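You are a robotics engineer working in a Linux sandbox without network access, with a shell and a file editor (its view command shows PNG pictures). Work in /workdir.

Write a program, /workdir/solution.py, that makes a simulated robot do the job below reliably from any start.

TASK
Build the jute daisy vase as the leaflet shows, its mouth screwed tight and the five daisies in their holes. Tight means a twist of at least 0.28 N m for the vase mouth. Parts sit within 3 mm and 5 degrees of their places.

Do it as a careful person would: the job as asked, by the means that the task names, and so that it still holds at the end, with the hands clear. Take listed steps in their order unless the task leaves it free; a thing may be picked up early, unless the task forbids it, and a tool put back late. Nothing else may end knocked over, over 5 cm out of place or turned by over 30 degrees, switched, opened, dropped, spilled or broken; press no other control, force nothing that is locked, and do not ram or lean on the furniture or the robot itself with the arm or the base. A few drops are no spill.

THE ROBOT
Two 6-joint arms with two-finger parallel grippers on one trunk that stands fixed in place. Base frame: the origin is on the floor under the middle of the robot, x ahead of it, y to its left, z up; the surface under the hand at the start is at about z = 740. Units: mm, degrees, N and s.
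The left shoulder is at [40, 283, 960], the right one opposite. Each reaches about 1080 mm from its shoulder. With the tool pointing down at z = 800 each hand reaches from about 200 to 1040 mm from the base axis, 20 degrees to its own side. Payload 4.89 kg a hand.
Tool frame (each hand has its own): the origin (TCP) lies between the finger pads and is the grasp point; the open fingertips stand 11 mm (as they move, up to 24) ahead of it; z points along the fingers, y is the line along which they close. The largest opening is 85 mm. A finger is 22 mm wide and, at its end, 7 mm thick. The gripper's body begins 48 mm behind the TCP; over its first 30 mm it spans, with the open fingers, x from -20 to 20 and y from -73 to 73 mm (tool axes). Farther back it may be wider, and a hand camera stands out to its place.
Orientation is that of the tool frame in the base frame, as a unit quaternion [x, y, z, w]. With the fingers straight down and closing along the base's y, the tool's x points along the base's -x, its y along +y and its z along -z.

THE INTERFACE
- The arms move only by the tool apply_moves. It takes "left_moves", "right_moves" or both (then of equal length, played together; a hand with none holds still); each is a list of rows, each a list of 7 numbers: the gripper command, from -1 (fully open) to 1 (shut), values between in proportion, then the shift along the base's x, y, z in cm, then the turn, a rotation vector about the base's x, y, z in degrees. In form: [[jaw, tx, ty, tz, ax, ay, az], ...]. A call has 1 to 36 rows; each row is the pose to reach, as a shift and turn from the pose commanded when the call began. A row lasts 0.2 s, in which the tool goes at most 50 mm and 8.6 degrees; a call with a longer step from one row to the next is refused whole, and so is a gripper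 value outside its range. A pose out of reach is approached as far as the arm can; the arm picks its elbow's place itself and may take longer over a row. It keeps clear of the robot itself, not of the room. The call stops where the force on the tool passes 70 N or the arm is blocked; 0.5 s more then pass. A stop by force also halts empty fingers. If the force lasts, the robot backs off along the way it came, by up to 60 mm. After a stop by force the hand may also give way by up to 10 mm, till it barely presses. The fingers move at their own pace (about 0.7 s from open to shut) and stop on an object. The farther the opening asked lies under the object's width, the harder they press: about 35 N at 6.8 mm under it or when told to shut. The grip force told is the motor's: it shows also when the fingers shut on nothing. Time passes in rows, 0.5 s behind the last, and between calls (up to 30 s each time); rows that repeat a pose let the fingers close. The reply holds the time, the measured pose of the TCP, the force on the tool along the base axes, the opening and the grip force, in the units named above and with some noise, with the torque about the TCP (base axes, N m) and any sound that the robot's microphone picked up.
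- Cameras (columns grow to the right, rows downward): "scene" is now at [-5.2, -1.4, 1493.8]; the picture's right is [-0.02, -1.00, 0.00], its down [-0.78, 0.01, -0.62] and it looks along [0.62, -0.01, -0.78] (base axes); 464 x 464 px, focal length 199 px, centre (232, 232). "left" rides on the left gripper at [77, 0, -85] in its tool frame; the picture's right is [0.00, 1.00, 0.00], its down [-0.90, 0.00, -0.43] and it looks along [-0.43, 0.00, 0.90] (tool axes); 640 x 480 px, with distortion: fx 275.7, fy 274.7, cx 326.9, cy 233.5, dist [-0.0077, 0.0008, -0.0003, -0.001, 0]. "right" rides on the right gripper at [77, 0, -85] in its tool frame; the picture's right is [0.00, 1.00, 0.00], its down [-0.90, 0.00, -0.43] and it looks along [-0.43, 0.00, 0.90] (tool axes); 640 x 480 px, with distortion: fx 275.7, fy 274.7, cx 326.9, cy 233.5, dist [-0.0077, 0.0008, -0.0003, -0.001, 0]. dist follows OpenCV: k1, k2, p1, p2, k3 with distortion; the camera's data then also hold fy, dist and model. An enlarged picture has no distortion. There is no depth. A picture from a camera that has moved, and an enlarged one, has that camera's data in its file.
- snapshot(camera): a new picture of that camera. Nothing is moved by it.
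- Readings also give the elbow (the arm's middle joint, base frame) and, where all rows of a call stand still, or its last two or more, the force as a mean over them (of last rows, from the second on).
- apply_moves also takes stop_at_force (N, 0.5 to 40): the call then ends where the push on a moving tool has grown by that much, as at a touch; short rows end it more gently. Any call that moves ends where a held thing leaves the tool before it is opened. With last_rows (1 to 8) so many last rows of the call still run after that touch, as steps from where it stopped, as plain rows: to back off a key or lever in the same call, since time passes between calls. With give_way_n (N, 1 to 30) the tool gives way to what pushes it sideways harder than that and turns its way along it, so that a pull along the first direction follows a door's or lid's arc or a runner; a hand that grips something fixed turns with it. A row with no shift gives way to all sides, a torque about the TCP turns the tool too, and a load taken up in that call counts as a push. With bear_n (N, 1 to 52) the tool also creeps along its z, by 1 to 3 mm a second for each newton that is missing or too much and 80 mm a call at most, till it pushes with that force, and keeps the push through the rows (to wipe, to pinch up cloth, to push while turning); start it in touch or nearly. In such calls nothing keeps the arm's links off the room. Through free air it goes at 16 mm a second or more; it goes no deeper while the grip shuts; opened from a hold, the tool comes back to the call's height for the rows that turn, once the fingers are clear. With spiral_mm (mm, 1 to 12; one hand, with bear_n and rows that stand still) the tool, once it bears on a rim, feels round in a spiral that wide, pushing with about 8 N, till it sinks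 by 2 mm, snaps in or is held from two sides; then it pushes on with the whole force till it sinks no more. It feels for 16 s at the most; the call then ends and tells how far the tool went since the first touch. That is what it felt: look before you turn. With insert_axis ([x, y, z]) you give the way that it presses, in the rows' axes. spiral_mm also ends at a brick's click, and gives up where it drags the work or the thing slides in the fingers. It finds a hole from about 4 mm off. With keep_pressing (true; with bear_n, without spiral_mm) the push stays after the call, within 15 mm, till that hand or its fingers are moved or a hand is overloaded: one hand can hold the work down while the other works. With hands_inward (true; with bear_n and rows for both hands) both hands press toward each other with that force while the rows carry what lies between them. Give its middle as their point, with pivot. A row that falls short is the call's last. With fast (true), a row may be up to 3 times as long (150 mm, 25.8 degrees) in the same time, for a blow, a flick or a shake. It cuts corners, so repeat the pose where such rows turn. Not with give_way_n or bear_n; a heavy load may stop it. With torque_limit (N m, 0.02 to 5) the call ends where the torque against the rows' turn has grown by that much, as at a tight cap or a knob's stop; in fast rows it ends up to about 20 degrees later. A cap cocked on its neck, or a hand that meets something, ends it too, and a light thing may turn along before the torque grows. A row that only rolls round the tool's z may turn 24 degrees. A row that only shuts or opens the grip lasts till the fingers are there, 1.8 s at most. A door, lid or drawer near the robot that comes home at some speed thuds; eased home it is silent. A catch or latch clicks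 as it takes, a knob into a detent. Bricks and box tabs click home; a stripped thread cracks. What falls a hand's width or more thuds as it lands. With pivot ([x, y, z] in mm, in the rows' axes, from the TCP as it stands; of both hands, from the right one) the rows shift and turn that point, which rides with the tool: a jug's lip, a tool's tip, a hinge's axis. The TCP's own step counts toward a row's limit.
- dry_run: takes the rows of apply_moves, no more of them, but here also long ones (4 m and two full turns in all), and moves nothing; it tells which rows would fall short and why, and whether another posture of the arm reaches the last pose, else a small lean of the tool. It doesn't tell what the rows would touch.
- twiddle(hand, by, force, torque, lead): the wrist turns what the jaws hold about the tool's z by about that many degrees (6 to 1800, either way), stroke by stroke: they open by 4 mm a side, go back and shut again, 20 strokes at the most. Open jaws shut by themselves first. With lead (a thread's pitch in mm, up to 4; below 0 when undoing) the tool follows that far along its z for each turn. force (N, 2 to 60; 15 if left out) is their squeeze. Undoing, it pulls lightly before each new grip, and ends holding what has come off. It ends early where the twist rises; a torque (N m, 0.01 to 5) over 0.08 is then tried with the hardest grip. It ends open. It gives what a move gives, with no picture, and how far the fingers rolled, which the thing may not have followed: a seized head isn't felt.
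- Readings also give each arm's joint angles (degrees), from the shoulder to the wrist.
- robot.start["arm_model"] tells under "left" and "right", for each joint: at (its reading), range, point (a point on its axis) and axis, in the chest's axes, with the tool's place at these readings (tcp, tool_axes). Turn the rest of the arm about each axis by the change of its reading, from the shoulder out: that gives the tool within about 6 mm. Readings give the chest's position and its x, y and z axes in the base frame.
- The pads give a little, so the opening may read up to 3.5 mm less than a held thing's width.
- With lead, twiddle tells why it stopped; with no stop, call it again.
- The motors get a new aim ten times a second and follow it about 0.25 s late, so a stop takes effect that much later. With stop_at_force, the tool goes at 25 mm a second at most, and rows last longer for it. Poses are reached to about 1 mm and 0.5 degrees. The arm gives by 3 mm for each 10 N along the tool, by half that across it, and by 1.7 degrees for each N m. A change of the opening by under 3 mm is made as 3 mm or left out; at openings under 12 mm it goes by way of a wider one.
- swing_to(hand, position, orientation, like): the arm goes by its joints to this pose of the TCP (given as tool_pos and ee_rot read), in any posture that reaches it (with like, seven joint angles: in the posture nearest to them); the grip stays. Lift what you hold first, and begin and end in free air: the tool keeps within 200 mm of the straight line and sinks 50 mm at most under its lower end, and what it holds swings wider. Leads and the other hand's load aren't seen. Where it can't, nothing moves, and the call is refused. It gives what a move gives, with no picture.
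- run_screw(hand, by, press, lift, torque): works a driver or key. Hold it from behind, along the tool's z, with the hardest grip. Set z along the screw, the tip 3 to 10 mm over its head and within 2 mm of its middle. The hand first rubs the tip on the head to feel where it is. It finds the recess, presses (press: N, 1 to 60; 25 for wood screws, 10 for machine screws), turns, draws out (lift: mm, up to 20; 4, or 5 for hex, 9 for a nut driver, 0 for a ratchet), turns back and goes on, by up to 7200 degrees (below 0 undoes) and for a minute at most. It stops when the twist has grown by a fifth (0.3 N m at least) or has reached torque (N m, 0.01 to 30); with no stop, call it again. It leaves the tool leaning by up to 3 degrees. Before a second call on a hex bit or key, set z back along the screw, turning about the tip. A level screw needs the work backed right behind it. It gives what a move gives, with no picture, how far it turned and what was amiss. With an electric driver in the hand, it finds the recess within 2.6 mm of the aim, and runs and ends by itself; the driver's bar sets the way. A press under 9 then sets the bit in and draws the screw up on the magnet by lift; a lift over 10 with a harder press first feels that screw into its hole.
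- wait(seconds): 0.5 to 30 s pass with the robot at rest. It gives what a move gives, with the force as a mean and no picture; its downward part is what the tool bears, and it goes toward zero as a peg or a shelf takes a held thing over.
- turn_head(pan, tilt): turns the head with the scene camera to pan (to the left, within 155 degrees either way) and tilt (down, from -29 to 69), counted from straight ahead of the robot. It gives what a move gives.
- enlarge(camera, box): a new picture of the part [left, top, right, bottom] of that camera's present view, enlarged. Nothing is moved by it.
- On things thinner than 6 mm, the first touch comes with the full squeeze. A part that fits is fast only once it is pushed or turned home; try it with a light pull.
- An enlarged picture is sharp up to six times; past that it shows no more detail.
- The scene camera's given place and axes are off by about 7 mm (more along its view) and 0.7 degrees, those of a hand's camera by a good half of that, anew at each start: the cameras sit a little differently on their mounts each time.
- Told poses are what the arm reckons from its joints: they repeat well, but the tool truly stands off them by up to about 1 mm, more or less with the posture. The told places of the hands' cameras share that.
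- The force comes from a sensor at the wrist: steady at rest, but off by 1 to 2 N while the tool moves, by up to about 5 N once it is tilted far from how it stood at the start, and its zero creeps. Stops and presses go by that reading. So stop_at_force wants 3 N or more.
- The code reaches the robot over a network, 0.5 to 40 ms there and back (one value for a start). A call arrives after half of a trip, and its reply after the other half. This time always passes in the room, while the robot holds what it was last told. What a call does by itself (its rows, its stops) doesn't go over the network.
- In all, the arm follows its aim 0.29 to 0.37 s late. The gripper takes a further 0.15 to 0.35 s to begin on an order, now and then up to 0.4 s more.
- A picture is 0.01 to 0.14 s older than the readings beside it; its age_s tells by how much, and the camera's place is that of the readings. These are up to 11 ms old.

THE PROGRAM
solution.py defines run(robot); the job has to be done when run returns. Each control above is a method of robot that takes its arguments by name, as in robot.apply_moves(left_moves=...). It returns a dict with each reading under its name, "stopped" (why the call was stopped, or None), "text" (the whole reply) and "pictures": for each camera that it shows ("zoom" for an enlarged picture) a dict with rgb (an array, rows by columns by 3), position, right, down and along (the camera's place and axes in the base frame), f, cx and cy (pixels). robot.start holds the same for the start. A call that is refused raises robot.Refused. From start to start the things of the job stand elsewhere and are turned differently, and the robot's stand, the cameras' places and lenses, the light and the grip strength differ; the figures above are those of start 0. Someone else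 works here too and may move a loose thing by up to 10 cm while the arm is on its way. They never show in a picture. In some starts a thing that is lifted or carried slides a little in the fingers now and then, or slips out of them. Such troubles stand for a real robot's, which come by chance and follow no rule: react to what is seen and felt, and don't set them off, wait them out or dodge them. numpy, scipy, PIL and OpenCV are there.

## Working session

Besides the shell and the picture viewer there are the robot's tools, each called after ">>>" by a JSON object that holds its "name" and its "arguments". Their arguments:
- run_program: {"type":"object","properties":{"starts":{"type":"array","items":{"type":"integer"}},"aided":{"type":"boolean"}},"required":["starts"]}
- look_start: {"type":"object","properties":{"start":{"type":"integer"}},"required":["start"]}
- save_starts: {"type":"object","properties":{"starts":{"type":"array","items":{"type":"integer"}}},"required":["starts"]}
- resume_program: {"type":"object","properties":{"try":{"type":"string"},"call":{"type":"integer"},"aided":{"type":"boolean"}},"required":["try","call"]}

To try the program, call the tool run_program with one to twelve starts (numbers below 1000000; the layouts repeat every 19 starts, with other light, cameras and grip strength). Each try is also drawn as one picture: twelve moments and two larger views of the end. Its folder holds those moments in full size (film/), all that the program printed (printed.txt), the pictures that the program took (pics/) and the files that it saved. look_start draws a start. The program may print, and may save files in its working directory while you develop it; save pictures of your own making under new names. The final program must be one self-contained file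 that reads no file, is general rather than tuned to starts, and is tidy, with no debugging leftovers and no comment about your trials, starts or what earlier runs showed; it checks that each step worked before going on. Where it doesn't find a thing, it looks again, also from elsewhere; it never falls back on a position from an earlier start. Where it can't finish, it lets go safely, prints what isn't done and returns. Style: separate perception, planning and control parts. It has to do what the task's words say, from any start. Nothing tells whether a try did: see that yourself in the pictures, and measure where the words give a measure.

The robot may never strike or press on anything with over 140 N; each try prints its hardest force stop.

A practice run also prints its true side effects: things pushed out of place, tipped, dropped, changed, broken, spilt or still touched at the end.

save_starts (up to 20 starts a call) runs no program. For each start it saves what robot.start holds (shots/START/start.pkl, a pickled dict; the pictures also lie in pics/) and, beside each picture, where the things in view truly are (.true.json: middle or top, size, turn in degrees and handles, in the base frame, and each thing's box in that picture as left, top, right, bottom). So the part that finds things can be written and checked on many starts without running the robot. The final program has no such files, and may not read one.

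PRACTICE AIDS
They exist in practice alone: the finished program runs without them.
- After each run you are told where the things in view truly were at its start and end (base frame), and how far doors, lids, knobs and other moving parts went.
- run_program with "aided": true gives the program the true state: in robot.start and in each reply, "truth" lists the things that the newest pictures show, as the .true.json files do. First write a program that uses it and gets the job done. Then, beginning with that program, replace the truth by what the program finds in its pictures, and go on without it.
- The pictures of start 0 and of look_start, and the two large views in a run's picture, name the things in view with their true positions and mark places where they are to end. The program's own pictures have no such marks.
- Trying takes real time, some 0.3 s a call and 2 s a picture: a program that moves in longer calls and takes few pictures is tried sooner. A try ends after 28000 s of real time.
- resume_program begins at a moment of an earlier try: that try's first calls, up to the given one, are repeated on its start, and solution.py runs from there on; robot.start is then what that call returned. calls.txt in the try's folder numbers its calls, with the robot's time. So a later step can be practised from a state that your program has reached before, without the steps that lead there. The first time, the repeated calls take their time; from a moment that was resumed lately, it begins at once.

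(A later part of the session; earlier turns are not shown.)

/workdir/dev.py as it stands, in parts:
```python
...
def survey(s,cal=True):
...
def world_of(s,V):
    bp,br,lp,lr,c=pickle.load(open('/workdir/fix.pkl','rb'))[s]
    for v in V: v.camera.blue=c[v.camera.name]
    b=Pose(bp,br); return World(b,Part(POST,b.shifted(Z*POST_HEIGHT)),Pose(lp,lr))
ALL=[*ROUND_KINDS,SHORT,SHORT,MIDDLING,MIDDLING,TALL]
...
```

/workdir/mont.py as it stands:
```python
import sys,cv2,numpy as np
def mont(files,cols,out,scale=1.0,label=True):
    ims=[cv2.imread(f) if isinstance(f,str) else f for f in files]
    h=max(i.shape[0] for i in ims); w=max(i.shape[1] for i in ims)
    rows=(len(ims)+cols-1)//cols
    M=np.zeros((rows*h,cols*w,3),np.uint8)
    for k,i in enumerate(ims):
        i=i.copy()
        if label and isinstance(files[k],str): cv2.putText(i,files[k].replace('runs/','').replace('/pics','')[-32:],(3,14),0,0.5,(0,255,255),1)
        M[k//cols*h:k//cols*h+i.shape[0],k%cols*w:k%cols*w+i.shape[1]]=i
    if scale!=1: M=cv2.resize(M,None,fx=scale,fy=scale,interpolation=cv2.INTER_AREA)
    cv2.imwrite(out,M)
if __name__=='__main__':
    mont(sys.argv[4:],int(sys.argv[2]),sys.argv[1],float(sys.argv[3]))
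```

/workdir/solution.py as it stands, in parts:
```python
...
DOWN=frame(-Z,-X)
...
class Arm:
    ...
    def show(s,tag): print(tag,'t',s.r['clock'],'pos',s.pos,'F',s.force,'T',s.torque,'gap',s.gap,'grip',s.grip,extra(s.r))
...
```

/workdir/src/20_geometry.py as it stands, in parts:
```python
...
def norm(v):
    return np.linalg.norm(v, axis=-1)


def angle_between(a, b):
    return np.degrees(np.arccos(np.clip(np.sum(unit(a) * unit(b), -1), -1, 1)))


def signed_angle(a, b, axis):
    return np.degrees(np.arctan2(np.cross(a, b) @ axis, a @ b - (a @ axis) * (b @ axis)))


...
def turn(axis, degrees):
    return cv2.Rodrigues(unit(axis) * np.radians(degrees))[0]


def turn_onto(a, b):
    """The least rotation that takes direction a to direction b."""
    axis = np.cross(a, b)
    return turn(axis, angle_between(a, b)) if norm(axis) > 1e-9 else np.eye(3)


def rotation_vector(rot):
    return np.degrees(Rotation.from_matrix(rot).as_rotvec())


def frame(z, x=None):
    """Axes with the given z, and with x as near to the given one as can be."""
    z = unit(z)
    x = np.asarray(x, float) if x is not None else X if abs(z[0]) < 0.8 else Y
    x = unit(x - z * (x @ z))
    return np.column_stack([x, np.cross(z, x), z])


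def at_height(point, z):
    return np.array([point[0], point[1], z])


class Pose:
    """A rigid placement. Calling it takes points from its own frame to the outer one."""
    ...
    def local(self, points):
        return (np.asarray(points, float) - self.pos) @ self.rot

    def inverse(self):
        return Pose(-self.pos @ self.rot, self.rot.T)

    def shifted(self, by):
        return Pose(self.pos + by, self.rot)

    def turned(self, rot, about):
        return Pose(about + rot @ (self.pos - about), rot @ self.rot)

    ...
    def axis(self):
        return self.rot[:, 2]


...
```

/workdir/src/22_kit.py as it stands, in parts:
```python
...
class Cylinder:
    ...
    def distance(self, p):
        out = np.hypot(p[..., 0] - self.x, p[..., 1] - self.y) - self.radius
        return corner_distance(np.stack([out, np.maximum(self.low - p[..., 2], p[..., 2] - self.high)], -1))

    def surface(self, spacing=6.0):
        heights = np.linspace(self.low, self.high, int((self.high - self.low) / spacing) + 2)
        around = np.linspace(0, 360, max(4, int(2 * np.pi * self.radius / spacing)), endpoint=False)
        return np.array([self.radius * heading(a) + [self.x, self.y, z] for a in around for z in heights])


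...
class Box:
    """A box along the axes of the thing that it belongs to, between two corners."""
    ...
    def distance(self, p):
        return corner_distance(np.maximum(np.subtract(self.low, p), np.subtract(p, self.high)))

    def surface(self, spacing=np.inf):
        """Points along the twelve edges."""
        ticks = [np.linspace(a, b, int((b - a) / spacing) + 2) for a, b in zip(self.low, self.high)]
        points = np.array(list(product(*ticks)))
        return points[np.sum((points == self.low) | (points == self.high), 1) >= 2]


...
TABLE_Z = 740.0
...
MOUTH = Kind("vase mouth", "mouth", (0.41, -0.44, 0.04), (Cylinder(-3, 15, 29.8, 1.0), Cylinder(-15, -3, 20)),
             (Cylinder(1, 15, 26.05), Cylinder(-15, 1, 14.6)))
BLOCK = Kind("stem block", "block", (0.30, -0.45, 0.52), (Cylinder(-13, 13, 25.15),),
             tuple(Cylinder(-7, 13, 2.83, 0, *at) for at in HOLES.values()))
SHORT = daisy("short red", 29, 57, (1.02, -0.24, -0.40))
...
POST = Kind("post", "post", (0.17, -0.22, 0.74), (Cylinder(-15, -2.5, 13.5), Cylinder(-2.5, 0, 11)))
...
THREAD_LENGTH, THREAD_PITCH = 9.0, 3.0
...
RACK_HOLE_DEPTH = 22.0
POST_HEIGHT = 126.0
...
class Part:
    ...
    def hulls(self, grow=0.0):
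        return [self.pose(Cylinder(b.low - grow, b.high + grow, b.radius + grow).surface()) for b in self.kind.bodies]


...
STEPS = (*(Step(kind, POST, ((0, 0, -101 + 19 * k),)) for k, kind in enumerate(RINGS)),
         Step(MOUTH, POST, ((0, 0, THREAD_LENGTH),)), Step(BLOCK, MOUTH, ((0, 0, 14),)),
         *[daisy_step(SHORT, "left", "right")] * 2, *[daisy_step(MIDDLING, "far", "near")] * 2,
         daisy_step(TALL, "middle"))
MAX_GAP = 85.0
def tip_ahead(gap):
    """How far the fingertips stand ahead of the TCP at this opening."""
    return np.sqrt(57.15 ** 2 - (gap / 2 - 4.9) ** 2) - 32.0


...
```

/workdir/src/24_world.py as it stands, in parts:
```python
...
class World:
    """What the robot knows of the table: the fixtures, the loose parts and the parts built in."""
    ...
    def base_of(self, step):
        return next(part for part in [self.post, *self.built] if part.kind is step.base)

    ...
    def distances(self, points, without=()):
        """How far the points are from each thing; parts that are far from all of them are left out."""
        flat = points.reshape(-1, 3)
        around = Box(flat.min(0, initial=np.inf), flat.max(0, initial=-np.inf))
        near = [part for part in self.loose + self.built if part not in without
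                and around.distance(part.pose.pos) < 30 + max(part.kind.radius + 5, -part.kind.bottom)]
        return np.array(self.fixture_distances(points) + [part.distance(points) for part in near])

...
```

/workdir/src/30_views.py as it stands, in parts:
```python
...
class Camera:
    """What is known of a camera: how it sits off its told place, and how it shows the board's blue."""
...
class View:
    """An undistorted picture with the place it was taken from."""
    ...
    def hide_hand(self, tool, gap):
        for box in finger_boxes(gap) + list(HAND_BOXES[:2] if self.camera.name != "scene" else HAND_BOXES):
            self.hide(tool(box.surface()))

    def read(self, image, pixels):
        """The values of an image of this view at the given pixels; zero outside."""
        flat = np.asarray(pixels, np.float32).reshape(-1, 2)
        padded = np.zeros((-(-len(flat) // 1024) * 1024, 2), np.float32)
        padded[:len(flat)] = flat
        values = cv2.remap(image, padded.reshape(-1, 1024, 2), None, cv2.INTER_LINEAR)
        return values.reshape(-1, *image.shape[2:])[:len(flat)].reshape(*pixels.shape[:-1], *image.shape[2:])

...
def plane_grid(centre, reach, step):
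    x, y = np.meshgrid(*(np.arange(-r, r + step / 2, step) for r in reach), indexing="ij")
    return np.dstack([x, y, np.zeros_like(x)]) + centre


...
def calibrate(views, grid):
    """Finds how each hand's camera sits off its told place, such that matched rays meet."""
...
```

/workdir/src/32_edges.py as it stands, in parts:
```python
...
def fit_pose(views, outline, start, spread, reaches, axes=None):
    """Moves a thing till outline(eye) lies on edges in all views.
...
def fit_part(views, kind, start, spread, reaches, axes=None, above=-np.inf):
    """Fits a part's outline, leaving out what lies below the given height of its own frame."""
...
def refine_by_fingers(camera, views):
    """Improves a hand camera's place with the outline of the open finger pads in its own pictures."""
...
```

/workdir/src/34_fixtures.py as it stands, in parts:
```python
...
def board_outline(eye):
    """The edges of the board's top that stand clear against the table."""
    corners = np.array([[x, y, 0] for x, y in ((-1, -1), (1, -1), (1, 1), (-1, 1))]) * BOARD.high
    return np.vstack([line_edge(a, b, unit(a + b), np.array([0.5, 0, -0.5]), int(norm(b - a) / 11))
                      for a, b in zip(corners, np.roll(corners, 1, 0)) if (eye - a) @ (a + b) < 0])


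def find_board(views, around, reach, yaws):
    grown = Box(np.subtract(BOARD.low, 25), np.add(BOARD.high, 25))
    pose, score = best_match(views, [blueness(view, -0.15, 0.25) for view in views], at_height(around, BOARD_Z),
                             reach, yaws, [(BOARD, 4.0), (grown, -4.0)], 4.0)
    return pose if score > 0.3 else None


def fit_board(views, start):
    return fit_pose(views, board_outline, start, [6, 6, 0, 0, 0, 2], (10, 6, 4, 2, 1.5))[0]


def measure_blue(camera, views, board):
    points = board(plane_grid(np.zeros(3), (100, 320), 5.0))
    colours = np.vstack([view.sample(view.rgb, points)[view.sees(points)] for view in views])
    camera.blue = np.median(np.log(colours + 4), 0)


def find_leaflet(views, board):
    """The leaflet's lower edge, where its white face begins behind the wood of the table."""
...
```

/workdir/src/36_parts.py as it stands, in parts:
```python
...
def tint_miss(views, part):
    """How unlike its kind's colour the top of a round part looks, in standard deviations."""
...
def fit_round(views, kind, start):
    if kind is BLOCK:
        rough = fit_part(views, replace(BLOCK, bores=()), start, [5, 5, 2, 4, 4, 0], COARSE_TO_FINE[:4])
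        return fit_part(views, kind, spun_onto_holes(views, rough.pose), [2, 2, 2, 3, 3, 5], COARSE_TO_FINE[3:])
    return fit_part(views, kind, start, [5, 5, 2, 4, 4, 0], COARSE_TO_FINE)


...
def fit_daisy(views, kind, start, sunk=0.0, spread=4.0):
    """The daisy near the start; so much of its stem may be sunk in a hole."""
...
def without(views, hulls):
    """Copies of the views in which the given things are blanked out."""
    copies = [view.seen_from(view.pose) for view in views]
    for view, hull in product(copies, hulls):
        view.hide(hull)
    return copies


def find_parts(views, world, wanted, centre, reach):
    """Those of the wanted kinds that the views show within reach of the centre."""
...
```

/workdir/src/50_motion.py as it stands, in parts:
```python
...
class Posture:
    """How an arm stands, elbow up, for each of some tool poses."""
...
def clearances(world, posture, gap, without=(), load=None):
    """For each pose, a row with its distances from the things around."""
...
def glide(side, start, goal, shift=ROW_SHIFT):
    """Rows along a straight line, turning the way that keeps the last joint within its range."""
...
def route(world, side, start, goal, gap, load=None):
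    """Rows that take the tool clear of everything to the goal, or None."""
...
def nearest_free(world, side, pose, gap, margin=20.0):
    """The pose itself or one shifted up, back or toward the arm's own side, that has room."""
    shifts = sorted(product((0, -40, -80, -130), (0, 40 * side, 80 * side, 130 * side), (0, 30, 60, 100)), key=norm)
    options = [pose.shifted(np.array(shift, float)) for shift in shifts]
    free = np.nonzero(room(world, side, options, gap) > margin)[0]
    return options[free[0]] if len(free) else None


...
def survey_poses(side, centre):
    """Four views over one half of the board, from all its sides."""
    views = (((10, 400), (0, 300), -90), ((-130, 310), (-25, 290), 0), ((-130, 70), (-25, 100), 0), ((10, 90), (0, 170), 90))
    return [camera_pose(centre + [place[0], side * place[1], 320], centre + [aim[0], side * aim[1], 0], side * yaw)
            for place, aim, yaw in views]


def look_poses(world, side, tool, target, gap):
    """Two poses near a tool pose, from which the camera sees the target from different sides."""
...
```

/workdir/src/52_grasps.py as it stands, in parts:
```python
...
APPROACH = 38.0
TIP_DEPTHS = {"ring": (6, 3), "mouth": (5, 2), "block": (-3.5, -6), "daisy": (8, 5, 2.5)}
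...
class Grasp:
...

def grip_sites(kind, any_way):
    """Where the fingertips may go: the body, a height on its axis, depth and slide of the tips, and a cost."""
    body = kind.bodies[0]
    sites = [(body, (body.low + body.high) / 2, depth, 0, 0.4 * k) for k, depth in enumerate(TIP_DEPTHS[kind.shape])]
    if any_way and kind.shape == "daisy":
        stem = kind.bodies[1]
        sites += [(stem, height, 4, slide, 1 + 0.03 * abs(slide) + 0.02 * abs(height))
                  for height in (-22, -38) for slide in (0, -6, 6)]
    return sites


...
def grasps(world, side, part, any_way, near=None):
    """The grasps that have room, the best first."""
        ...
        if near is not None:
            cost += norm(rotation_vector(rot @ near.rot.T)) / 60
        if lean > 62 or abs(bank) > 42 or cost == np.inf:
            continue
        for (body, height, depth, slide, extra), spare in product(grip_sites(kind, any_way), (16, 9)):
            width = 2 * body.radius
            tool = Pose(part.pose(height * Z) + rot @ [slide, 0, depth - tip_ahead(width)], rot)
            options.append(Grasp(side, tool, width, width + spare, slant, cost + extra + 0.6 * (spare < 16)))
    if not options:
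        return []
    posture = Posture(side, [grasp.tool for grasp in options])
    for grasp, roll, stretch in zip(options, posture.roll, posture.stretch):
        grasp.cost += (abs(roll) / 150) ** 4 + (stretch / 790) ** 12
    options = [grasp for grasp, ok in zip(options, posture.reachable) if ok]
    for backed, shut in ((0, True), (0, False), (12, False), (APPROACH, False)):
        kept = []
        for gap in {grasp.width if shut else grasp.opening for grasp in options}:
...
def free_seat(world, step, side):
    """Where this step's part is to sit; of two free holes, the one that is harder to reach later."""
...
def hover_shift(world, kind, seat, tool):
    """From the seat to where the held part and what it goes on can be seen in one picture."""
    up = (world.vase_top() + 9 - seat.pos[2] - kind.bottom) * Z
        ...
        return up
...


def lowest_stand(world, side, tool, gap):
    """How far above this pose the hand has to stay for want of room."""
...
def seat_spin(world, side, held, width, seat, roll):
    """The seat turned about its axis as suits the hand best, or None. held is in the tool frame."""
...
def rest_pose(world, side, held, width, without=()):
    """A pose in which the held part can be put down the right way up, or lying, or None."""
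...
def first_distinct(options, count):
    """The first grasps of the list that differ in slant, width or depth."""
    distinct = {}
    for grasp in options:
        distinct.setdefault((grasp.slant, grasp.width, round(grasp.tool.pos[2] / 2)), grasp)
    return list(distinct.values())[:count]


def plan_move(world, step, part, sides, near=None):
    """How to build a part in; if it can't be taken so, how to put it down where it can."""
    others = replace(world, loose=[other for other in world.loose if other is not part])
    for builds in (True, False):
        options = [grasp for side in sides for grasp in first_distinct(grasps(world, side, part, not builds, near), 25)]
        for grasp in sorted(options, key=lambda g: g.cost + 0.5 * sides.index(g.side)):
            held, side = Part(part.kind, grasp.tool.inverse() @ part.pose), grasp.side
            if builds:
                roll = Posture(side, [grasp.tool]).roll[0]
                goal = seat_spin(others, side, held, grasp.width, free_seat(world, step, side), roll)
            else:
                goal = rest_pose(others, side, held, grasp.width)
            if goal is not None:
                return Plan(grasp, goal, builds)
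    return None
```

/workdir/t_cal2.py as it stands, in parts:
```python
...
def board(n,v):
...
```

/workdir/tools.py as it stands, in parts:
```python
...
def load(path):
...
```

```bash
cd /workdir && cat > t_plan2.py <<'E'
from dev import *
K={k.name:k for k in ALL}
for s,c in ((0,[701,-237,762]),(0,[765,-61,753]),(7,[836,-407,743]),(8,[926,-5,752]),(12,[755,29,762]),(12,[863,31,753])):
    V,T,B,S=survey(s); w=world_of(s,V)
    F=[Part(K[n],Pose(p,r)) for n,p,r in pickle.load(open(f'runs/011_start{s}/found.pkl','rb'))]
    part=min(F,key=lambda p:norm(p.pose.pos-c)); w.loose=[p for p in F if p.kind.shape=='daisy']
    w.built=[Part(BLOCK,w.post.pose.shifted(14*Z)),Part(MOUTH,w.post.pose)]
    print(s,w.board.local(part.pose.pos),w.leaflet.local(part.pose.pos),part.pose.axis,'dist',w.distances(np.vstack(part.hulls()),[part]).min(1))
    for side in (1,-1):
        G=grasps(w,side,part,True); print('  ',side,len(G),[(g.slant,g.width,round(g.cost,1),round(angle_between(g.tool.axis,-Z))) for g in first_distinct(G,25)][:25])
E
python3 t_plan2.py 2>&1 | sed 's/np.float64//g'
```

```text
0 [  25.35 -292.96   13.68] [-119.3  -425.91   22.68] [ 0.09 -0.98  0.16] dist [ -1.26 166.4    2.8  206.17 193.07 244.26  36.3 ]
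   1 0 []
   -1 0 []
0 [  89.39 -117.12    4.79] [ -68.13 -245.91   13.79] [-0.01 -0.01 -1.  ] dist [  0.15  59.22  10.18 118.96  63.22 193.64  69.18]
   1 1115 [(-180, 4.6, (2.2), 1), (-170, 4.6, (2.2), 10), (-160, 4.6, (2.3), 20), (-170, 4.6, (2.3), 9), (-180, 4.6, (2.4), 1), (-160, 4.6, (2.4), 19), (-170, 4.6, (2.4), 10), (-160, 4.6, (2.5), 20), (-150, 4.6, (2.5), 30), (-160, 4.6, (2.5), 20), (170, 4.6, (2.5), 10), (160, 4.6, (2.6), 20), (170, 4.6, (2.6), 10), (-170, 4.6, (2.6), 10), (-150, 4.6, (2.6), 30), (-160, 4.6, (2.7), 20), (170, 4.6, (2.7), 9), (170, 4.6, (2.7), 11), (-150, 4.6, (2.7), 30), (160, 4.6, (2.8), 20), (160, 4.6, (2.8), 20), (150, 4.6, (2.8), 30), (160, 4.6, (2.8), 20), (160, 4.6, (2.8), 21), (-150, 4.6, (2.8), 30)]
   -1 1137 [(-180, 4.6, (1.8), 1), (-170, 4.6, (2.0), 9), (-170, 4.6, (2.0), 9), (-180, 4.6, (2.0), 1), (170, 4.6, (2.1), 10), (-160, 4.6, (2.2), 19), (-170, 4.6, (2.2), 9), (170, 4.6, (2.2), 10), (-160, 4.6, (2.2), 20), (-160, 4.6, (2.3), 19), (-170, 4.6, (2.4), 9), (160, 4.6, (2.4), 20), (170, 4.6, (2.4), 10), (-160, 4.6, (2.4), 20), (-150, 4.6, (2.5), 30), (160, 4.6, (2.6), 20), (-150, 4.6, (2.6), 30), (160, 4.6, (2.6), 20), (160, 4.6, (2.6), 20), (170, 4.6, (2.7), 10), (-150, 4.6, (2.7), 30), (160, 4.6, (2.7), 20), (160, 4.6, (2.8), 20), (150, 4.6, (3.0), 30), (150, 4.6, (3.0), 30)]
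7 [ 112.99 -412.7    -5.89] [-111.92 -396.6     3.11] [-0.01  0.   -1.  ] dist [ -1.51 350.22  96.23 399.61 203.2  237.48  79.76]
   1 0 []
   -1 2662 [(-170, 4.6, (1.7), 10), (-180, 4.6, (1.7), 0), (-160, 4.6, (1.8), 20), (170, 4.6, (1.8), 10), (-170, 4.6, (1.8), 10), (-160, 4.6, (2.0), 20), (-160, 4.6, (2.0), 20), (160, 4.6, (2.0), 20), (-170, 4.6, (2.0), 10), (-180, 4.6, (2.0), 0), (170, 4.6, (2.0), 10), (-150, 4.6, (2.0), 30), (-160, 4.6, (2.1), 20), (170, 4.6, (2.1), 10), (160, 4.6, (2.1), 20), (-170, 4.6, (2.1), 10), (160, 4.6, (2.2), 20), (-150, 4.6, (2.2), 30), (150, 4.6, (2.2), 30), (-160, 4.6, (2.3), 20), (-160, 4.6, (2.3), 20), (160, 4.6, (2.3), 20), (-150, 4.6, (2.3), 30), (170, 4.6, (2.3), 10), (-150, 4.6, (2.4), 30)]
8 [ 151.52 -111.8     3.58] [-14.02 -56.83  12.58] [0.12 0.97 0.22] dist [ -2.43  99.69  71.89 159.46   2.84 139.07  87.18]
   1 0 []
   -1 0 []
12 [ 30.74 -76.15  13.84] [-124.34  -78.     22.84] [-0.06  1.   -0.01] dist [ -0.63  17.86   7.03  60.23 111.99 249.62  65.4   48.07]
   1 0 []
   -1 0 []
12 [139.37 -73.86   4.81] [-15.71 -75.86  13.81] [ 0.68 -0.73  0.04] dist [ -0.65  33.69  60.92  75.24   5.39 142.06  65.23]
   1 0 []
   -1 0 []
```

```bash
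cd /workdir && python3 - <<'E'
p='/workdir/src/52_grasps.py'; s=open(p).read()
a=s.index('def grip_sites'); b=s.index('    if not options:')
s=s[:a]+'''def grip_ways(kind, any_way):
    """The tool's slant and twist against the part, with the sites for the fingertips that go with them.

    A site is the width gripped, a height on the part's axis, depth and slide of the tips from there, and a cost.
    """
    body = kind.bodies[0]
    sites = [(2 * body.radius, (body.low + body.high) / 2, depth, 0, 0.4 * k)
             for k, depth in enumerate(TIP_DEPTHS[kind.shape])]
    if any_way and kind.shape == "daisy":
        stem = kind.bodies[1]
        sites += [(2 * stem.radius, height, depth, slide, 1 + 0.01 * abs(height) + 0.1 * abs(slide))
                  for height in (-22, stem.low + 12) for depth, slide in ((4, 0), (2, -6), (2, 6))]
        faces = [(body.high - body.low, 0, -4.5, slide, 1.5 + 0.1 * abs(slide)) for slide in (0, -5, 5)]
        yield from ((90, twist, faces) for twist in (90, -90))
    yield from ((slant, 0, sites) for slant in range(-180, 180, 10))


def slant_cost(kind, slant, any_way):
    """How badly a grasp at this slant suits building the part in, or putting it down."""
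    if any_way:
        lean = abs(abs(slant) - 80) if kind.shape == "daisy" else abs(slant)
        return (lean / 45) ** 2 if lean <= 60 else np.inf
    if kind.shape == "daisy":
        return ((slant - 50) / 25) ** 2 if 20 <= slant <= 80 else np.inf
    return (slant / 12) ** 2 if abs(slant) <= 30 else np.inf


def grasps(world, side, part, any_way, near=None):
    """The grasps that have room, the best first."""
    kind, options = part.kind, []
    base = frame(-part.pose.axis, Z if abs(part.pose.axis[2]) < 0.99 else X)
    spins = range(0, 360, 30 if any_way and abs(part.pose.axis[2]) > 0.9 else 10)
    for (slant, twist, sites), spin in product(grip_ways(kind, any_way), spins):
        rot = base @ turn(Z, spin) @ turn(Y, -slant) @ turn(Z, twist)
        lean, bank = np.degrees([np.arccos(np.clip(-rot[2, 2], -1, 1)), np.arcsin(np.clip(rot[2, 1], -1, 1))])
        cost = slant_cost(kind, slant, any_way) + (lean / 45) ** 2 + (bank / 20) ** 2
        if lean > 62 or abs(bank) > 42 or cost == np.inf:
            continue
        if near is not None:
            cost += norm(rotation_vector(rot @ near.rot.T)) / 60
        for (width, height, depth, slide, extra), spare in product(sites, (16, 9)):
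            tool = Pose(part.pose(height * Z) + rot @ [slide, 0, depth - tip_ahead(width)], rot)
            options.append(Grasp(side, tool, width, width + spare, slant, cost + extra + 0.6 * (spare < 16)))
'''+s[b:]
s=s.replace("(grasp.slant, grasp.width, round(grasp.tool.pos[2] / 2))","(grasp.slant, grasp.width, round(grasp.tool.pos[2] / 4))")
open(p,'w').write(s)
E
export OMP_NUM_THREADS=1 OPENBLAS_NUM_THREADS=1; time python3 t_plan.py 0 3 7 8 12 5 | grep -v "build.*cost [0-4]"
```

```text
== 0
  short re L build tilt 92 slant 80 lean 23 w 29.0 16 cost 7.1 t 0.4 
  middling L RELOC [486.18  21.24 755.  ] tilt 81 slant 90 lean 22 w 9.0 16 cost 3.3 t 3.4 
  middling L RELOC [486.18  88.64 759.  ] tilt 179 slant -120 lean 60 w 4.6 16 cost 5.0 t 2.8 
== 3
  short re L RELOC [642.37 114.53 764.  ] tilt 76 slant 80 lean 4 w 29.0 16 cost 1.9 t 3.1 
  middling R RELOC [454.89 -84.53 759.  ] tilt 179 slant -140 lean 41 w 4.6 16 cost 4.3 t 1.8 
== 7
  short re R RELOC [540.43 -18.93 759.  ] tilt 180 slant -130 lean 50 w 4.6 16 cost 3.9 t 1.0 
== 8
  short re R RELOC [618.63  82.45 759.  ] tilt 179 slant -140 lean 40 w 4.6 16 cost 4.0 t 1.0 
  short re R RELOC [591.   130.29 755.  ] tilt 78 slant 90 lean 23 w 9.0 16 cost 3.6 t 1.9 
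  middling L RELOC [585.36  72.67 755.  ] tilt 79 slant 90 lean 15 w 9.0 16 cost 3.1 t 3.7 
  middling R RELOC [638.52 125.83 755.  ] tilt 75 slant 70 lean 5 w 4.6 16 cost 2.7 t 1.8 
  tall pin L build tilt 74 slant 70 lean 19 w 42.0 16 cost 7.3 t 0.5 
== 12
  short re L RELOC [568.19 129.41 755.  ] tilt 91 slant 90 lean 20 w 9.0 9 cost 8.5 t 4.3 
  middling R RELOC [588.08 124.95 755.  ] tilt 87 slant 90 lean 3 w 29.0 16 cost 1.7 t 1.9 
  middling R RELOC [573.84  71.79 755.  ] tilt 88 slant 90 lean 30 w 9.0 16 cost 3.3 t 2.8 
== 5
  short re L build tilt 91 slant 70 lean 23 w 29.0 16 cost 6.1 t 0.3 
  short re L RELOC [618.99 129.26 755.  ] tilt 92 slant 90 lean 20 w 9.0 16 cost 2.7 t 4.0 
  middling R RELOC [638.88 124.8  755.  ] tilt 81 slant 80 lean 1 w 29.0 16 cost 0.6 t 2.3 
  middling R RELOC [585.72 139.04 755.  ] tilt 76 slant 90 lean 24 w 9.0 16 cost 5.7 t 3.0 
  tall pin R RELOC [628.92 130.65 761.5 ] tilt 80 slant 90 lean 14 w 4.6 16 cost 2.9 t 1.9 
real	1m11.308s
user	2m6.628s
sys	0m1.727s
```

```bash
cd /workdir && cat > src/38_close.py <<'E'
# ======================================================================================
# Perception: close looks at one part
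# ======================================================================================

FINE = (3, 2, 1.2, 0.8, 0.5)
SURE = 0.45


def refit(views, part):
    """A loose part, fitted anew near where it was seen."""
    if part.kind.shape == "daisy":
        upright = part.pose.axis[2] > 0.95
        return fit_daisy(views, part.kind, part.pose, RACK_HOLE_DEPTH if upright else 0.0, 2.5)
    rough = fit_round(views, part.kind, part.pose)
    fine = fit_part(views, part.kind, rough.pose, [1, 1, 1, 2, 2, 2 * (part.kind is BLOCK)], FINE[2:])
    fine.score -= 0.1 * max(tint_miss(views, fine) - 3, 0)
    return fine


def fit_base(view, base, spread):
    """The post's top, the mouth or the block, fitted sideways in one view."""
    above = {"post": -8, "mouth": 0, "block": 2}[base.kind.shape]
    reaches = (2 * spread, *FINE)
    return fit_part([view], base.kind, base.pose, [spread, spread, 0, 0, 0, 0], reaches, above=above)


def fit_held(views, held, tool):
    """A part in the fingers, which may have slid or swung between the pads."""
    kind, start = held.kind, tool @ held.pose
    axes = frame(start.axis, np.cross(tool.rot[:, 1], start.axis))
    if kind.shape == "daisy":
        fits = (fit_daisy(views, kind, start, 0.0, spread) for spread in (2, 6, 12))
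    else:
        guesses = product((0, 12, -12, 28, -28), ((0, 0), (0, 7), (6, 0), (-6, 0)))
        starts = (start.turned(turn(axes[:, 1], swing), start.pos).shifted(tool.rot @ [x, 0, z]) for swing, (x, z) in guesses)
        fits = (fit_part(views, kind, pose, [3, 1, 3, 1.5, 5, 4 * (kind is BLOCK)], (4, *FINE), axes) for pose in starts)
    best = next(fits)
    for other in fits:
        if best.score > 0.68:
            break
        best = other if other.score > best.score else best
    if kind.shape == "daisy":
        best.pose = fit_part(views, kind, best.pose, [1, 1, 1, 2, 2, 0], FINE[2:]).pose
        best.pose = Pose(best.pose.pos, turn_onto(start.axis, best.pose.axis) @ start.rot)
    return best


def fit_built(views, kind, seat):
    """A part that should sit in its seat, but may have stuck higher up."""
    if kind.shape == "daisy":
        starts = (seat.shifted(rise * Z) for rise in (0, 9))
        return max((fit_daisy(views, kind, start, HOLE_DEPTH, 2.0) for start in starts), key=lambda part: part.score)
    spread = [1, 1, 4, 1.5, 1.5, 4 * (kind is BLOCK)]
    above = {"ring": 0, "mouth": -4, "block": 2}[kind.shape]
    bare = replace(kind, bores=kind.bores[:{"ring": 0, "mouth": 1, "block": 5}[kind.shape]])
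    fits = [fit_part(views, bare, seat.shifted(rise * Z), spread, FINE, above=above) for rise in (0, 6, 13)]
    best = max(fits, key=lambda part: part.score - 0.01 * abs(part.pose.pos[2] - seat.pos[2]))
    best = Part(kind, best.pose, best.score)
    best.score -= 0.1 * max(tint_miss(views, best) - 3, 0)
    return best


def align_scene_camera(view, board):
    """Finds how the head's camera sits off its told place, from the board's outline in its picture."""
    anchor = view.told
    inward = anchor.inverse() @ board

    def outline(eye):
        rows = board_outline(board.local(anchor.pos))
        return np.hstack([inward(rows[:, :3]), rows[:, 3:6] @ inward.rot.T, rows[:, 6:9] @ inward.rot.T, rows[:, 9:]])

    seen, _ = fit_pose([view], outline, anchor, [5, 5, 8, 0.8, 0.8, 0.8], (45, 30, 18, 10, 6, 4))
    view.camera.correction = seen.inverse() @ anchor
    view.pose = view.told @ view.camera.correction


E
sed -i 's/^HOLES = /HOLE_DEPTH = 20.0\nHOLES = /; s/tuple(Cylinder(-7, 13, 2.83/tuple(Cylinder(13 - HOLE_DEPTH, 13, 2.83/' src/22_kit.py
cat > src/60_control.py <<'E'
# ======================================================================================
# Control: the arms and the cameras
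# ======================================================================================

class Trouble(Exception):
    """Something did not go as planned; the table has to be looked at again."""


class Unfinished(Exception):
    """The job can't be taken any further."""


def zoom_box(camera, focal, centre, size, points):
    """The part of a camera's picture that holds the points, at no more than sixfold enlargement."""
    local = camera.local(points)
    pixels = local[:, :2] / np.maximum(local[:, 2:], 20) * focal + centre
    low, high = np.clip([pixels.min(0) - 8, pixels.max(0) + 8], 0, size)
    half = size * np.clip(np.max((high - low) / size), 1 / 5.9, 1) / 2
    middle = np.clip((low + high) / 2, half, size - half)
    return [int(round(v)) for v in (*(middle - half), *(middle + half))]


class Head:
    def __init__(self, robot):
        self.robot, self.camera = robot, Camera("scene")
        robot.turn_head(pan=0.0, tilt=45.0)
        picture = robot.snapshot(camera="scene")["pictures"]["scene"]
        self.whole = View(picture, self.camera)

    def look(self, points):
        whole = self.whole
        box = zoom_box(whole.told @ self.camera.correction, whole.f, whole.centre, np.array(whole.valid.shape[::-1]), points)
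        return View(self.robot.enlarge(camera="scene", box=box)["pictures"]["zoom"], self.camera)


class Arm:
    def __init__(self, robot, side):
        self.robot, self.side = robot, side
        self.name = "left" if side == LEFT else "right"
        self.camera = Camera(self.name)
        self.asked_gap = MAX_GAP
        self.held = None        # the part in the fingers, in the tool frame
        self.held_gap = 0.0
        self.read(robot.start)

    def read(self, reply):
        def value(key):
            return np.array(reply[f"{self.name}_{key}"], float)

        self.pose = Pose(value("tool_pos"), Rotation.from_quat(value("ee_rot")).as_matrix())
        self.force, self.torque = value("ft_force"), value("ft_torque")
        self.gap, self.squeeze = float(value("finger_gap")), float(value("grasp_force"))
        return reply

    @property
    def roll(self):
        return Posture(self.side, [self.pose]).roll[0]

    def play(self, poses, **options):
        """Runs through the poses. Returns why it was stopped, or None."""
        jaw = float(np.clip(1 - 2 * self.asked_gap / MAX_GAP, -1, 1))
        stopped = None
        for first in range(0, len(poses), 36):
            rows = [[jaw, *((pose.pos - self.pose.pos) / 10).tolist(), *rotation_vector(pose.rot @ self.pose.rot.T).tolist()]
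                    for pose in poses[first:first + 36]]
            stopped = self.read(self.robot.apply_moves(**{f"{self.name}_moves": rows}, **options))["stopped"]
            if stopped:
                break
        if self.held is not None and self.gap < max(self.held_gap - 5, 0.35 * self.held_gap):
            self.held = None
            raise Trouble("it slipped out of the fingers")
        return stopped

    def move(self, goal, shift=ROW_SHIFT):
        rows = glide(self.side, self.pose, goal, shift)
        return self.play(rows + rows[-1:])

    def feel(self, goal, force):
        """Goes slowly to the goal, and stops at a touch. Tells whether there was one."""
        return self.play(glide(self.side, self.pose, goal, 5.0), stop_at_force=force) is not None

    def set_gap(self, gap):
        self.asked_gap = min(gap, MAX_GAP)
        for _ in range(4):
            before = self.gap
            self.play([self.pose] * 2)
            if abs(self.gap - self.asked_gap) < 2.5 or (self.squeeze > 15 and abs(self.gap - before) < 0.5):
                return

    def grip(self, width):
        """Shuts the fingers. Tells whether a thing of about that width is between them."""
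        self.set_gap(max(width - 14, 0))
        self.held_gap = self.gap
        return max(width - 5.5, 1.0) < self.gap < width + 4

    def release(self, spare):
        self.held = None
        self.set_gap(max(self.gap + spare, 13))

    def look(self, points=None):
        """A picture of the hand's camera, enlarged on the points or else on what the fingers leave free."""
        box = [70, 0, 582, 384]
        if points is not None:
            box = zoom_box(self.pose @ MOUNT @ self.camera.correction, HAND_FOCAL, HAND_CENTRE, HAND_SIZE, points)
        view = View(self.read(self.robot.enlarge(camera=self.name, box=box))["pictures"]["zoom"], self.camera)
        view.hide_hand(self.pose, self.gap)
        return view

    def screw_down(self, torque):
        """Turns what lies between the fingers clockwise till the twist rises. Ends with open fingers."""
        self.read(self.robot.twiddle(hand=self.name, by=1500, force=20, torque=torque, lead=THREAD_PITCH))
        self.asked_gap = self.gap

    def twist_borne(self, torque):
        """Turns what is gripped clockwise, little by little, up to a torque. Returns the most that it bore."""
        rest, most = self.torque @ self.pose.axis, 0.0
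        for _ in range(16):
            self.play([self.pose @ Pose(rot=turn(Z, 2.0 if most < 0.1 else 1.0))] * 2)
            most = max(most, abs(self.torque @ self.pose.axis - rest))
            if most >= torque:
                break
        return most


E
cat > src/70_job.py <<'E'
# ======================================================================================
# The job
# ======================================================================================

TIGHT = 0.28            # N m, as the task asks
TIGHTEN_TO = 0.42
ATTEMPTS = 8


class Job:
    def __init__(self, robot):
        self.arms = {side: Arm(robot, side) for side in (LEFT, RIGHT)}
        self.head = Head(robot)
        self.world = None
        self.side = LEFT    # of the arm that was last at work

    # ---- getting about ----

    def travel(self, arm, goal):
        gap = arm.gap if arm.held else max(arm.gap, arm.asked_gap)
        rows = route(self.world, arm.side, arm.pose, goal, gap, arm.held)
        if rows is None:
            raise Trouble("there is no free way")
        if arm.play(rows + rows[-1:]):
            raise Trouble("the arm was stopped on its way")

    def park(self, arm):
        place = Pose([440, 530 * arm.side, 1050], DOWN)
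        if norm(arm.pose.pos - place.pos) < 20:
            return
        if self.world is None:
            arm.move(place)
        else:
            self.travel(arm, place)

    def use(self, side):
        self.park(self.arms[-side])
        self.side = side
        return self.arms[side]

    def back_off(self, arm):
        """Draws the hand back along its fingers, then up till it and its load are clear."""
        if arm.held is None:
            arm.move(arm.pose @ Pose(-APPROACH * Z), 20.0)
        options = [arm.pose.shifted(lift * Z) for lift in range(0, 181, 10)]
        free = clearances(self.world, Posture(arm.side, options), arm.gap, load=arm.held).min(1) > 12
        if not free[0]:
            arm.move(options[np.argmax(free) if free.any() else 5], 20.0)

    # ---- looking round ----

    def sweep(self, shift=(0, 0)):
        """Pictures of the table from both hands; the pattern may be shifted ahead and outward."""
        views = []
        for side in (self.side, -self.side):
            arm = self.use(side)
            arm.asked_gap = MAX_GAP
            for pose in survey_poses(side, self.world.board([shift[0], side * shift[1], 0])):
                pose = nearest_free(self.world, side, pose, MAX_GAP)
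                if pose is not None:
                    self.travel(arm, pose)
                    views.append(arm.look())
        return views

    def take_stock(self):
        """Finds the board, the post, the leaflet and the parts, and calibrates the cameras on the way."""
        for arm in self.arms.values():
            self.park(arm)
        table = Box((450, -520, TABLE_Z), (950, 520, TABLE_Z)).surface()
        for points in (table, table * [1.2, 2, 1]):
            overview = self.head.look(points)
            board = find_board([overview], (700, 0), (320, 400), range(-30, 31, 5))
            if board is not None:
                break
        else:
            raise Unfinished("the board is not in sight")
        self.world = World(board, Part(POST, board.shifted(POST_HEIGHT * Z)))
        views = self.sweep()
        calibrate(views, board(plane_grid([30, 0, 6], (230, 480), 0.8)))
        for arm in self.arms.values():
            refine_by_fingers(arm.camera, [view for view in views if view.camera is arm.camera])
        for view in views:
            view.pose = view.told @ view.camera.correction
        yaw = signed_angle(X, board.rot[:, 0], Z)
        board = fit_board(views, find_board(views, board.pos, (50, 50), yaw + np.arange(-6, 7, 2)) or board)
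        align_scene_camera(overview, board)
        for camera in (self.head.camera, *(arm.camera for arm in self.arms.values())):
            measure_blue(camera, [view for view in (overview, *views) if view.camera is camera], board)
        post = fit_part(views, POST, board.shifted(POST_HEIGHT * Z), [2, 2, 0, 0, 0, 0], (4, 3, 2, 1))
        self.world = World(board, post)
        self.list_parts(views)

    def still_loose(self):
        return [step.kind for step in STEPS[len(self.world.built):]]

    def list_parts(self, views):
        world = self.world
        world.leaflet = find_leaflet(views, world.board) or world.leaflet
        world.loose = find_parts(views, world, self.still_loose(), world.board([10, 0, 0]), (210, 500))

    def search(self, kind):
        """Looks over the table again, and farther out as long as no part of this kind shows."""
        world = self.world
        self.list_parts(self.sweep())
        for shift in ((-200, 0), (60, 40), (-30, 260), (-220, 260)):
            if any(part.kind is kind for part in world.loose):
                return
            world.loose += find_parts(self.sweep(shift), world, [kind], world.board([shift[0], 0, 0]), (220, 500 + shift[1]))

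    # ---- picking up and putting down ----

    def choose_move(self, step):
        """The part to take next and how: one of the step's kind, or else one that lies in its way."""
        world, sides = self.world, [self.side, -self.side]
        if not any(part.kind is step.kind for part in world.loose):
            self.search(step.kind)
        wanted = [part for part in world.loose if part.kind is step.kind]
        if not wanted:
            raise Unfinished(f"no {step.kind.name} is to be found")
        plans = [(part, plan) for part in wanted for plan in [plan_move(world, step, part, sides)] if plan]
        if plans:
            return min(plans, key=lambda pair: pair[1].grasp.cost + 10 * (not pair[1].builds))
        points = np.vstack(wanted[0].hulls())
        for part in sorted(world.loose, key=lambda other: other.distance(points).min())[1:3]:
            plan = plan_move(world, None, part, sides)
            if plan:
                return part, plan
        raise Trouble("there is no room to grasp it")

    def look_closely(self, arm, part, grasp):
        """Measures a loose part from two sides."""
        kind = part.kind
        arm.asked_gap = MAX_GAP
        poses = look_poses(self.world, arm.side, grasp.tool, part.pose((kind.top + kind.bottom) / 2 * Z), MAX_GAP)
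        if poses is None:
            raise Trouble("there is no room to look at it")
        views = []
        for pose in sorted(poses, key=lambda p: norm(p.pos - arm.pose.pos)):
            self.travel(arm, pose)
            views.append(arm.look(np.vstack(part.hulls(30))))
        seen = refit(views, part)
        if seen.score < SURE:
            raise Trouble("it is not where it was")
        part.pose = seen.pose

    def pick(self, arm, part, grasp):
        arm.asked_gap = grasp.opening
        self.travel(arm, grasp.tool @ Pose(-APPROACH * Z))
        arm.set_gap(grasp.opening)
        touched = arm.feel(grasp.tool, 7.0)
        if touched and norm(arm.pose.pos - grasp.tool.pos) > 2.5:
            raise Trouble("the fingers met something on their way")
        if not arm.grip(grasp.width):
            arm.set_gap(grasp.opening)
            raise Trouble("the fingers did not close on it")
        arm.held = Part(part.kind, arm.pose.inverse() @ part.pose)
        self.world.loose.remove(part)
        arm.move(arm.pose.shifted(30 * Z), 10.0)
        self.back_off(arm)

    def put_down(self, arm):
        """Lays the held part on a free spot."""
        held = arm.held
        goal = rest_pose(self.world, arm.side, held, arm.gap)
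        if goal is None:
            raise Trouble("there is no free spot to put it down")
        tool = goal @ held.pose.inverse()
        self.travel(arm, tool.shifted(25 * Z))
        arm.feel(tool, 4.0)
        arm.release(12)
        self.world.loose.append(Part(held.kind, goal))
        self.back_off(arm)

    # ---- building in ----

    def measure(self, arm, base):
        """Sees how the held part sits in the fingers and where the thing is that it goes on.

        Returns how far the part's lower end was from where it was thought to be.
        """
        world, held = self.world, arm.held
        expected = Part(held.kind, arm.pose @ held.pose)
        points = np.vstack([*expected.hulls(8), base.hulls(6)[0]])
        views = [arm.look(points)]
        if held.kind.shape == "daisy":
            views.append(self.head.look(points))
            views[1].hide_hand(arm.pose, arm.gap)
        views = without(views, [hull for part in world.built if part.kind.shape == "daisy" for hull in part.hulls(1)])
        for k, view in enumerate(without(views, expected.hulls(1.5))):
            seen = fit_base(view, base, 3.0 if k else 1.5)
            if seen.score > 0.3 and k:
                views[k].pose = view.pose.shifted(base.pose.pos - seen.pose.pos)
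            elif seen.score > 0.3:
                base.pose = seen.pose
        seen = fit_held(views, held, arm.pose)
        if seen.score < SURE:
            raise Trouble("it can't be made out in the fingers")
        held.pose = arm.pose.inverse() @ seen.pose
        return norm(seen.pose(held.kind.bottom * Z) - expected.pose(held.kind.bottom * Z))

    def line_up(self, arm, step):
        """Brings the held part just over its way in. Returns the tool pose that seats it."""
        world, kind, base = self.world, step.kind, self.world.base_of(step)
        for _ in range(3):
            seat = seat_spin(world, arm.side, arm.held, arm.gap, free_seat(world, step, arm.side), arm.roll)
            if seat is None:
                raise Trouble("it sits askew in the fingers")
            place, tool = base.pose.inverse() @ seat, seat @ arm.held.pose.inverse()
            self.travel(arm, tool.shifted(hover_shift(world, kind, seat, tool)))
            if self.measure(arm, base) < 5:
                break
        entry = (base.kind.top + 5 - place.pos[2] - kind.bottom) * Z
        tool = base.pose @ place @ arm.held.pose.inverse()
        arm.move(Pose(at_height(tool.pos, arm.pose.pos[2]), tool.rot), 15.0)
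        arm.feel(tool.shifted(entry), 5.0)
        if kind.shape == "daisy":
            self.measure(arm, base)
            tool = base.pose @ place @ arm.held.pose.inverse()
            arm.move(tool.shifted(entry))
        return tool

    def lower(self, arm, kind, tool):
        """Lowers the held part into its seat, or a ring as far as the hand can follow. Tells whether it got there."""
        if kind.shape == "ring":
            tool = tool.shifted(lowest_stand(self.world, arm.side, tool, arm.gap + 9) * Z)
        beyond = 0.0 if kind.shape == "ring" else 2.5
        for _ in range(1 if kind.shape == "daisy" else 2):
            arm.feel(Pose(at_height(arm.pose.pos, tool.pos[2] - beyond), tool.rot), 6.0)
            if arm.pose.pos[2] < tool.pos[2] + 1.5:
                return True
            if kind.shape != "daisy":
                arm.play([arm.pose] * 4, bear_n=8, spiral_mm=3, insert_axis=[0, 0, -1])
        return arm.pose.pos[2] < tool.pos[2] + 1.5

    def insert(self, arm, step):
        for _ in range(4):
            if self.lower(arm, step.kind, self.line_up(arm, step)):
                arm.release(10)
                return
            arm.move(arm.pose.shifted(8 * Z), 4.0)
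            self.back_off(arm)
        raise Trouble("it does not go in")

    def tighten(self, arm):
        """Screws the mouth down from the start of its thread, and tries how tight it is."""
        cup = MOUTH.bodies[0]
        width = 2 * cup.radius
        over_post = self.world.post.pose(((cup.low + cup.high) / 2 - TIP_DEPTHS["mouth"][0] + tip_ahead(width)) * Z)
        rot = turn_onto(arm.pose.axis, -Z) @ arm.pose.rot
        arm.asked_gap = width + 9
        arm.move(Pose(over_post + THREAD_LENGTH * Z, rot @ turn(Z, -arm.roll)))
        for _ in range(3):
            arm.screw_down(TIGHTEN_TO)
            arm.move(Pose(at_height(over_post, arm.pose.pos[2]), arm.pose.rot @ turn(Z, -arm.roll)))
            borne = arm.twist_borne(TIGHTEN_TO - 0.05) if arm.grip(width) else 0.0
            arm.release(10)
            if borne > TIGHT + 0.05:
                print(f"The mouth is tight: it bore {borne:.2f} N m.")
                return
        raise Unfinished("the mouth does not get tight")

    def confirm(self, arm, step, seat):
        """Looks whether the part sits in its seat, and if so counts it as built in."""
        world, kind = self.world, step.kind
        points = np.vstack(Part(kind, seat).hulls(20))
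        views = [arm.look(points)]
        if kind.shape == "daisy":
            views.append(self.head.look(points))
            views[1].hide_hand(arm.pose, arm.gap)
            views[1].pose = views[1].pose.shifted(world.base_of(step).pose.pos - fit_base(views[1], world.base_of(step), 3.0).pose.pos)
        seen = fit_built(views, kind, seat)
        if seen.score < 0.35 or abs(seen.pose.pos[2] - seat.pos[2]) > 2.5:
            raise Trouble("it does not sit in its place")
        world.built.append(Part(kind, Pose(at_height(seen.pose.pos, seat.pos[2]), seen.pose.rot if kind.shape == "daisy" else
                                           frame(Z, seen.pose.rot[:, 0]))))

    def advance(self, step):
        """Takes one part and builds it in, or moves it to a better spot."""
        part, plan = self.choose_move(step)
        arm = self.use(plan.grasp.side)
        self.look_closely(arm, part, plan.grasp)
        plan = plan_move(self.world, step if part.kind is step.kind else None, part, [arm.side], plan.grasp.tool)
        if plan is None:
            return
        self.pick(arm, part, plan.grasp)
        if not plan.builds:
            self.put_down(arm)
            return
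        self.insert(arm, step)
        seat = free_seat(self.world, step, arm.side)
        if step.kind is MOUTH:
            self.tighten(arm)
            seat = seat.shifted(-THREAD_LENGTH * Z)
        self.back_off(arm)
        self.confirm(arm, step, seat)

    def let_go(self):
        """Puts down what a hand holds and draws it clear."""
        arm = self.arms[self.side]
        self.back_off(arm)
        if arm.held is not None:
            self.put_down(arm)

    def build(self):
        self.take_stock()
        for count, step in enumerate(STEPS):
            for _ in range(ATTEMPTS):
                try:
                    self.advance(step)
                except Trouble as trouble:
                    print(f"{step.kind.name}: {trouble}; looking again.")
                    self.let_go()
                    self.world.loose = []
                if len(self.world.built) > count:
                    break
            else:
                raise Unfinished(f"the {step.kind.name} could not be built in")


def run(robot):
    job = Job(robot)
    try:
        job.build()
        print("The vase is built.")
    except Unfinished as reason:
        print(f"Not done: {reason}.")
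    for arm in job.arms.values():
        job.park(arm)
E
python3 - <<'E'
p='/workdir/src/52_grasps.py'; s=open(p).read()
s=s.replace("    for builds in (True, False):","    for builds in (True, False) if step else (False,):")
open(p,'w').write(s)
E
cat > build.sh <<'E'
#!/bin/sh
cd /workdir && cat src/*.py "$@" > solution.py && python3 -c "import ast;ast.parse(open('solution.py').read())" && wc -l solution.py
E
chmod +x build.sh
cat > exp/log.py <<'E'


# ---- dev logging ----
import pickle as _pk, time as _t, os as _os, traceback as _tb
np.set_printoptions(precision=2, suppress=True, linewidth=200)
_S = {'n': 0, 'clock': 0, 'truth': None, 'k': 0, 'job': None}
def _log(*a):
    with open('log.txt', 'a') as f: print(f"[{_S['n']} {_S['clock']:.0f}]", *a, file=f)
_print = print
def print(*a):
    _log('PRINT', *a); _print(f"[{_S['n']}]", *a)
class _Robot:
    def __init__(s, r): s._r = r; s.start = r.start; s.Refused = r.Refused
    def __getattr__(s, name):
        f = getattr(s._r, name)
        def call(**kw):
            _S['n'] += 1
            r = f(**kw); _S['clock'] = r.get('clock', 0)
            if r.get('truth'): _S['truth'] = r['truth']
            if r['stopped']: _log('   stop:', r['stopped'][:150])
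            for l in r['text'].split('\n'):
                if 'heard' in l or 'rolled' in l or 'short' in l[:60] or 'went since' in l: _log('   >>', l[:200])
            return r
        return call
def _near(kind, pos):
    w = {'stem': 'five', 'vase': 'vase m', 'post': 'vase f'}.get(kind.name.split()[0], kind.name.split()[0])
    T = [t for t in _S['truth'] or [] if t['name'].startswith(w)]
    if not T: return ''
    t = min(T, key=lambda t: norm(np.array(t['centre']) - pos))
    return f"err {pos - t['centre']} true tilt {t['tilt']} yaw {t['yaw']}"
def _p(p): return f"{p.kind.name} at {p.pose.pos} tilt {angle_between(p.pose.axis, Z):.1f} score {p.score:.2f} " + _near(p.kind, p.pose((p.kind.top + p.kind.bottom) / 2 * Z))
def _pack(o):
    if isinstance(o, View): return ('V', o.rgb.astype(np.uint8), np.packbits(o.valid > 0.5), o.f, o.centre, _pack(o.told), _pack(o.pose), o.camera.name, _pack(o.camera.correction), o.camera.blue)
    if isinstance(o, Pose): return ('P', o.pos, o.rot)
    if isinstance(o, Part): return ('T', o.kind.name, _pack(o.pose), o.score)
    if isinstance(o, Kind): return ('K', o.name)
    if isinstance(o, World): return ('W', *(_pack(x) for x in (o.board, o.post, o.leaflet, o.loose, o.built)))
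    if isinstance(o, (list, tuple)): return [_pack(x) for x in o]
    return o
def _wrap(name, show, save=True):
    f = globals()[name]
    def g(*a, **k):
        packed = _pack(a) if save else None
        t = _t.process_time(); r = f(*a, **k); _log(' ', name, show(r, *a), f'({_t.process_time() - t:.1f}s)')
        if save:
            _S['k'] += 1
            _pk.dump((packed, _pack(r), _S['truth']), open(f"d{_S['n']:03d}_{name}{_S['k']}.pkl", 'wb'))
        return r
    globals()[name] = g
_wrap('refit', lambda r, v, p: _p(r) + f' moved {norm(r.pose.pos - p.pose.pos):.1f}')
_wrap('fit_base', lambda r, v, b, s: f'{v.camera.name} {b.kind.name} shift {r.pose.pos - b.pose.pos} score {r.score:.2f}')
_wrap('fit_held', lambda r, v, h, t: _p(r) + f' slid {t.local(r.pose.pos) - h.pose.pos} turned {rotation_vector(t.rot.T @ r.pose.rot @ h.pose.rot.T)}')
_wrap('fit_built', lambda r, v, k, s: _p(r) + f' off {r.pose.pos - s.pos}')
_wrap('find_parts', lambda r, *a: ''.join('\n      ' + _p(p) for p in r))
_wrap('plan_move', lambda r, w, st, p, *a: 'None' if r is None else f'{p.kind.name} side {r.grasp.side} builds {r.builds} slant {r.grasp.slant} lean {angle_between(r.grasp.tool.axis, -Z):.0f} w {r.grasp.width} cost {r.grasp.cost:.1f}', False)
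def _wrapm(cls, name, show):
    f = getattr(cls, name)
    def g(s, *a, **k):
        r = f(s, *a, **k); _log(' ', name, show(s, r, *a)); return r
    setattr(cls, name, g)
_wrapm(Arm, 'feel', lambda s, r, g, f: f'{r} left {s.pose.pos - g.pos} F {s.force}')
_wrapm(Arm, 'grip', lambda s, r, w: f'{r} gap {s.gap} of {w} squeeze {s.squeeze}')
_wrapm(Arm, 'twist_borne', lambda s, r, t: f'{r:.2f}')
def _state(job):
    _pk.dump((_pack(job.world), job.side, {c.name: (_pack(c.correction), c.blue) for c in (job.head.camera, *(a.camera for a in job.arms.values()))}), open(f"s{_S['n']:03d}.pkl", 'wb'))
_adv = Job.advance
def _advance(s, step):
    _log('STEP', step.kind.name); _state(s); return _adv(s, step)
Job.advance = _advance
_run = run
def run(robot):
    try: _run(_Robot(robot))
    except Exception: print(_tb.format_exc()[-900:])
E
./build.sh exp/log.py
```

```text
1808 solution.py
```

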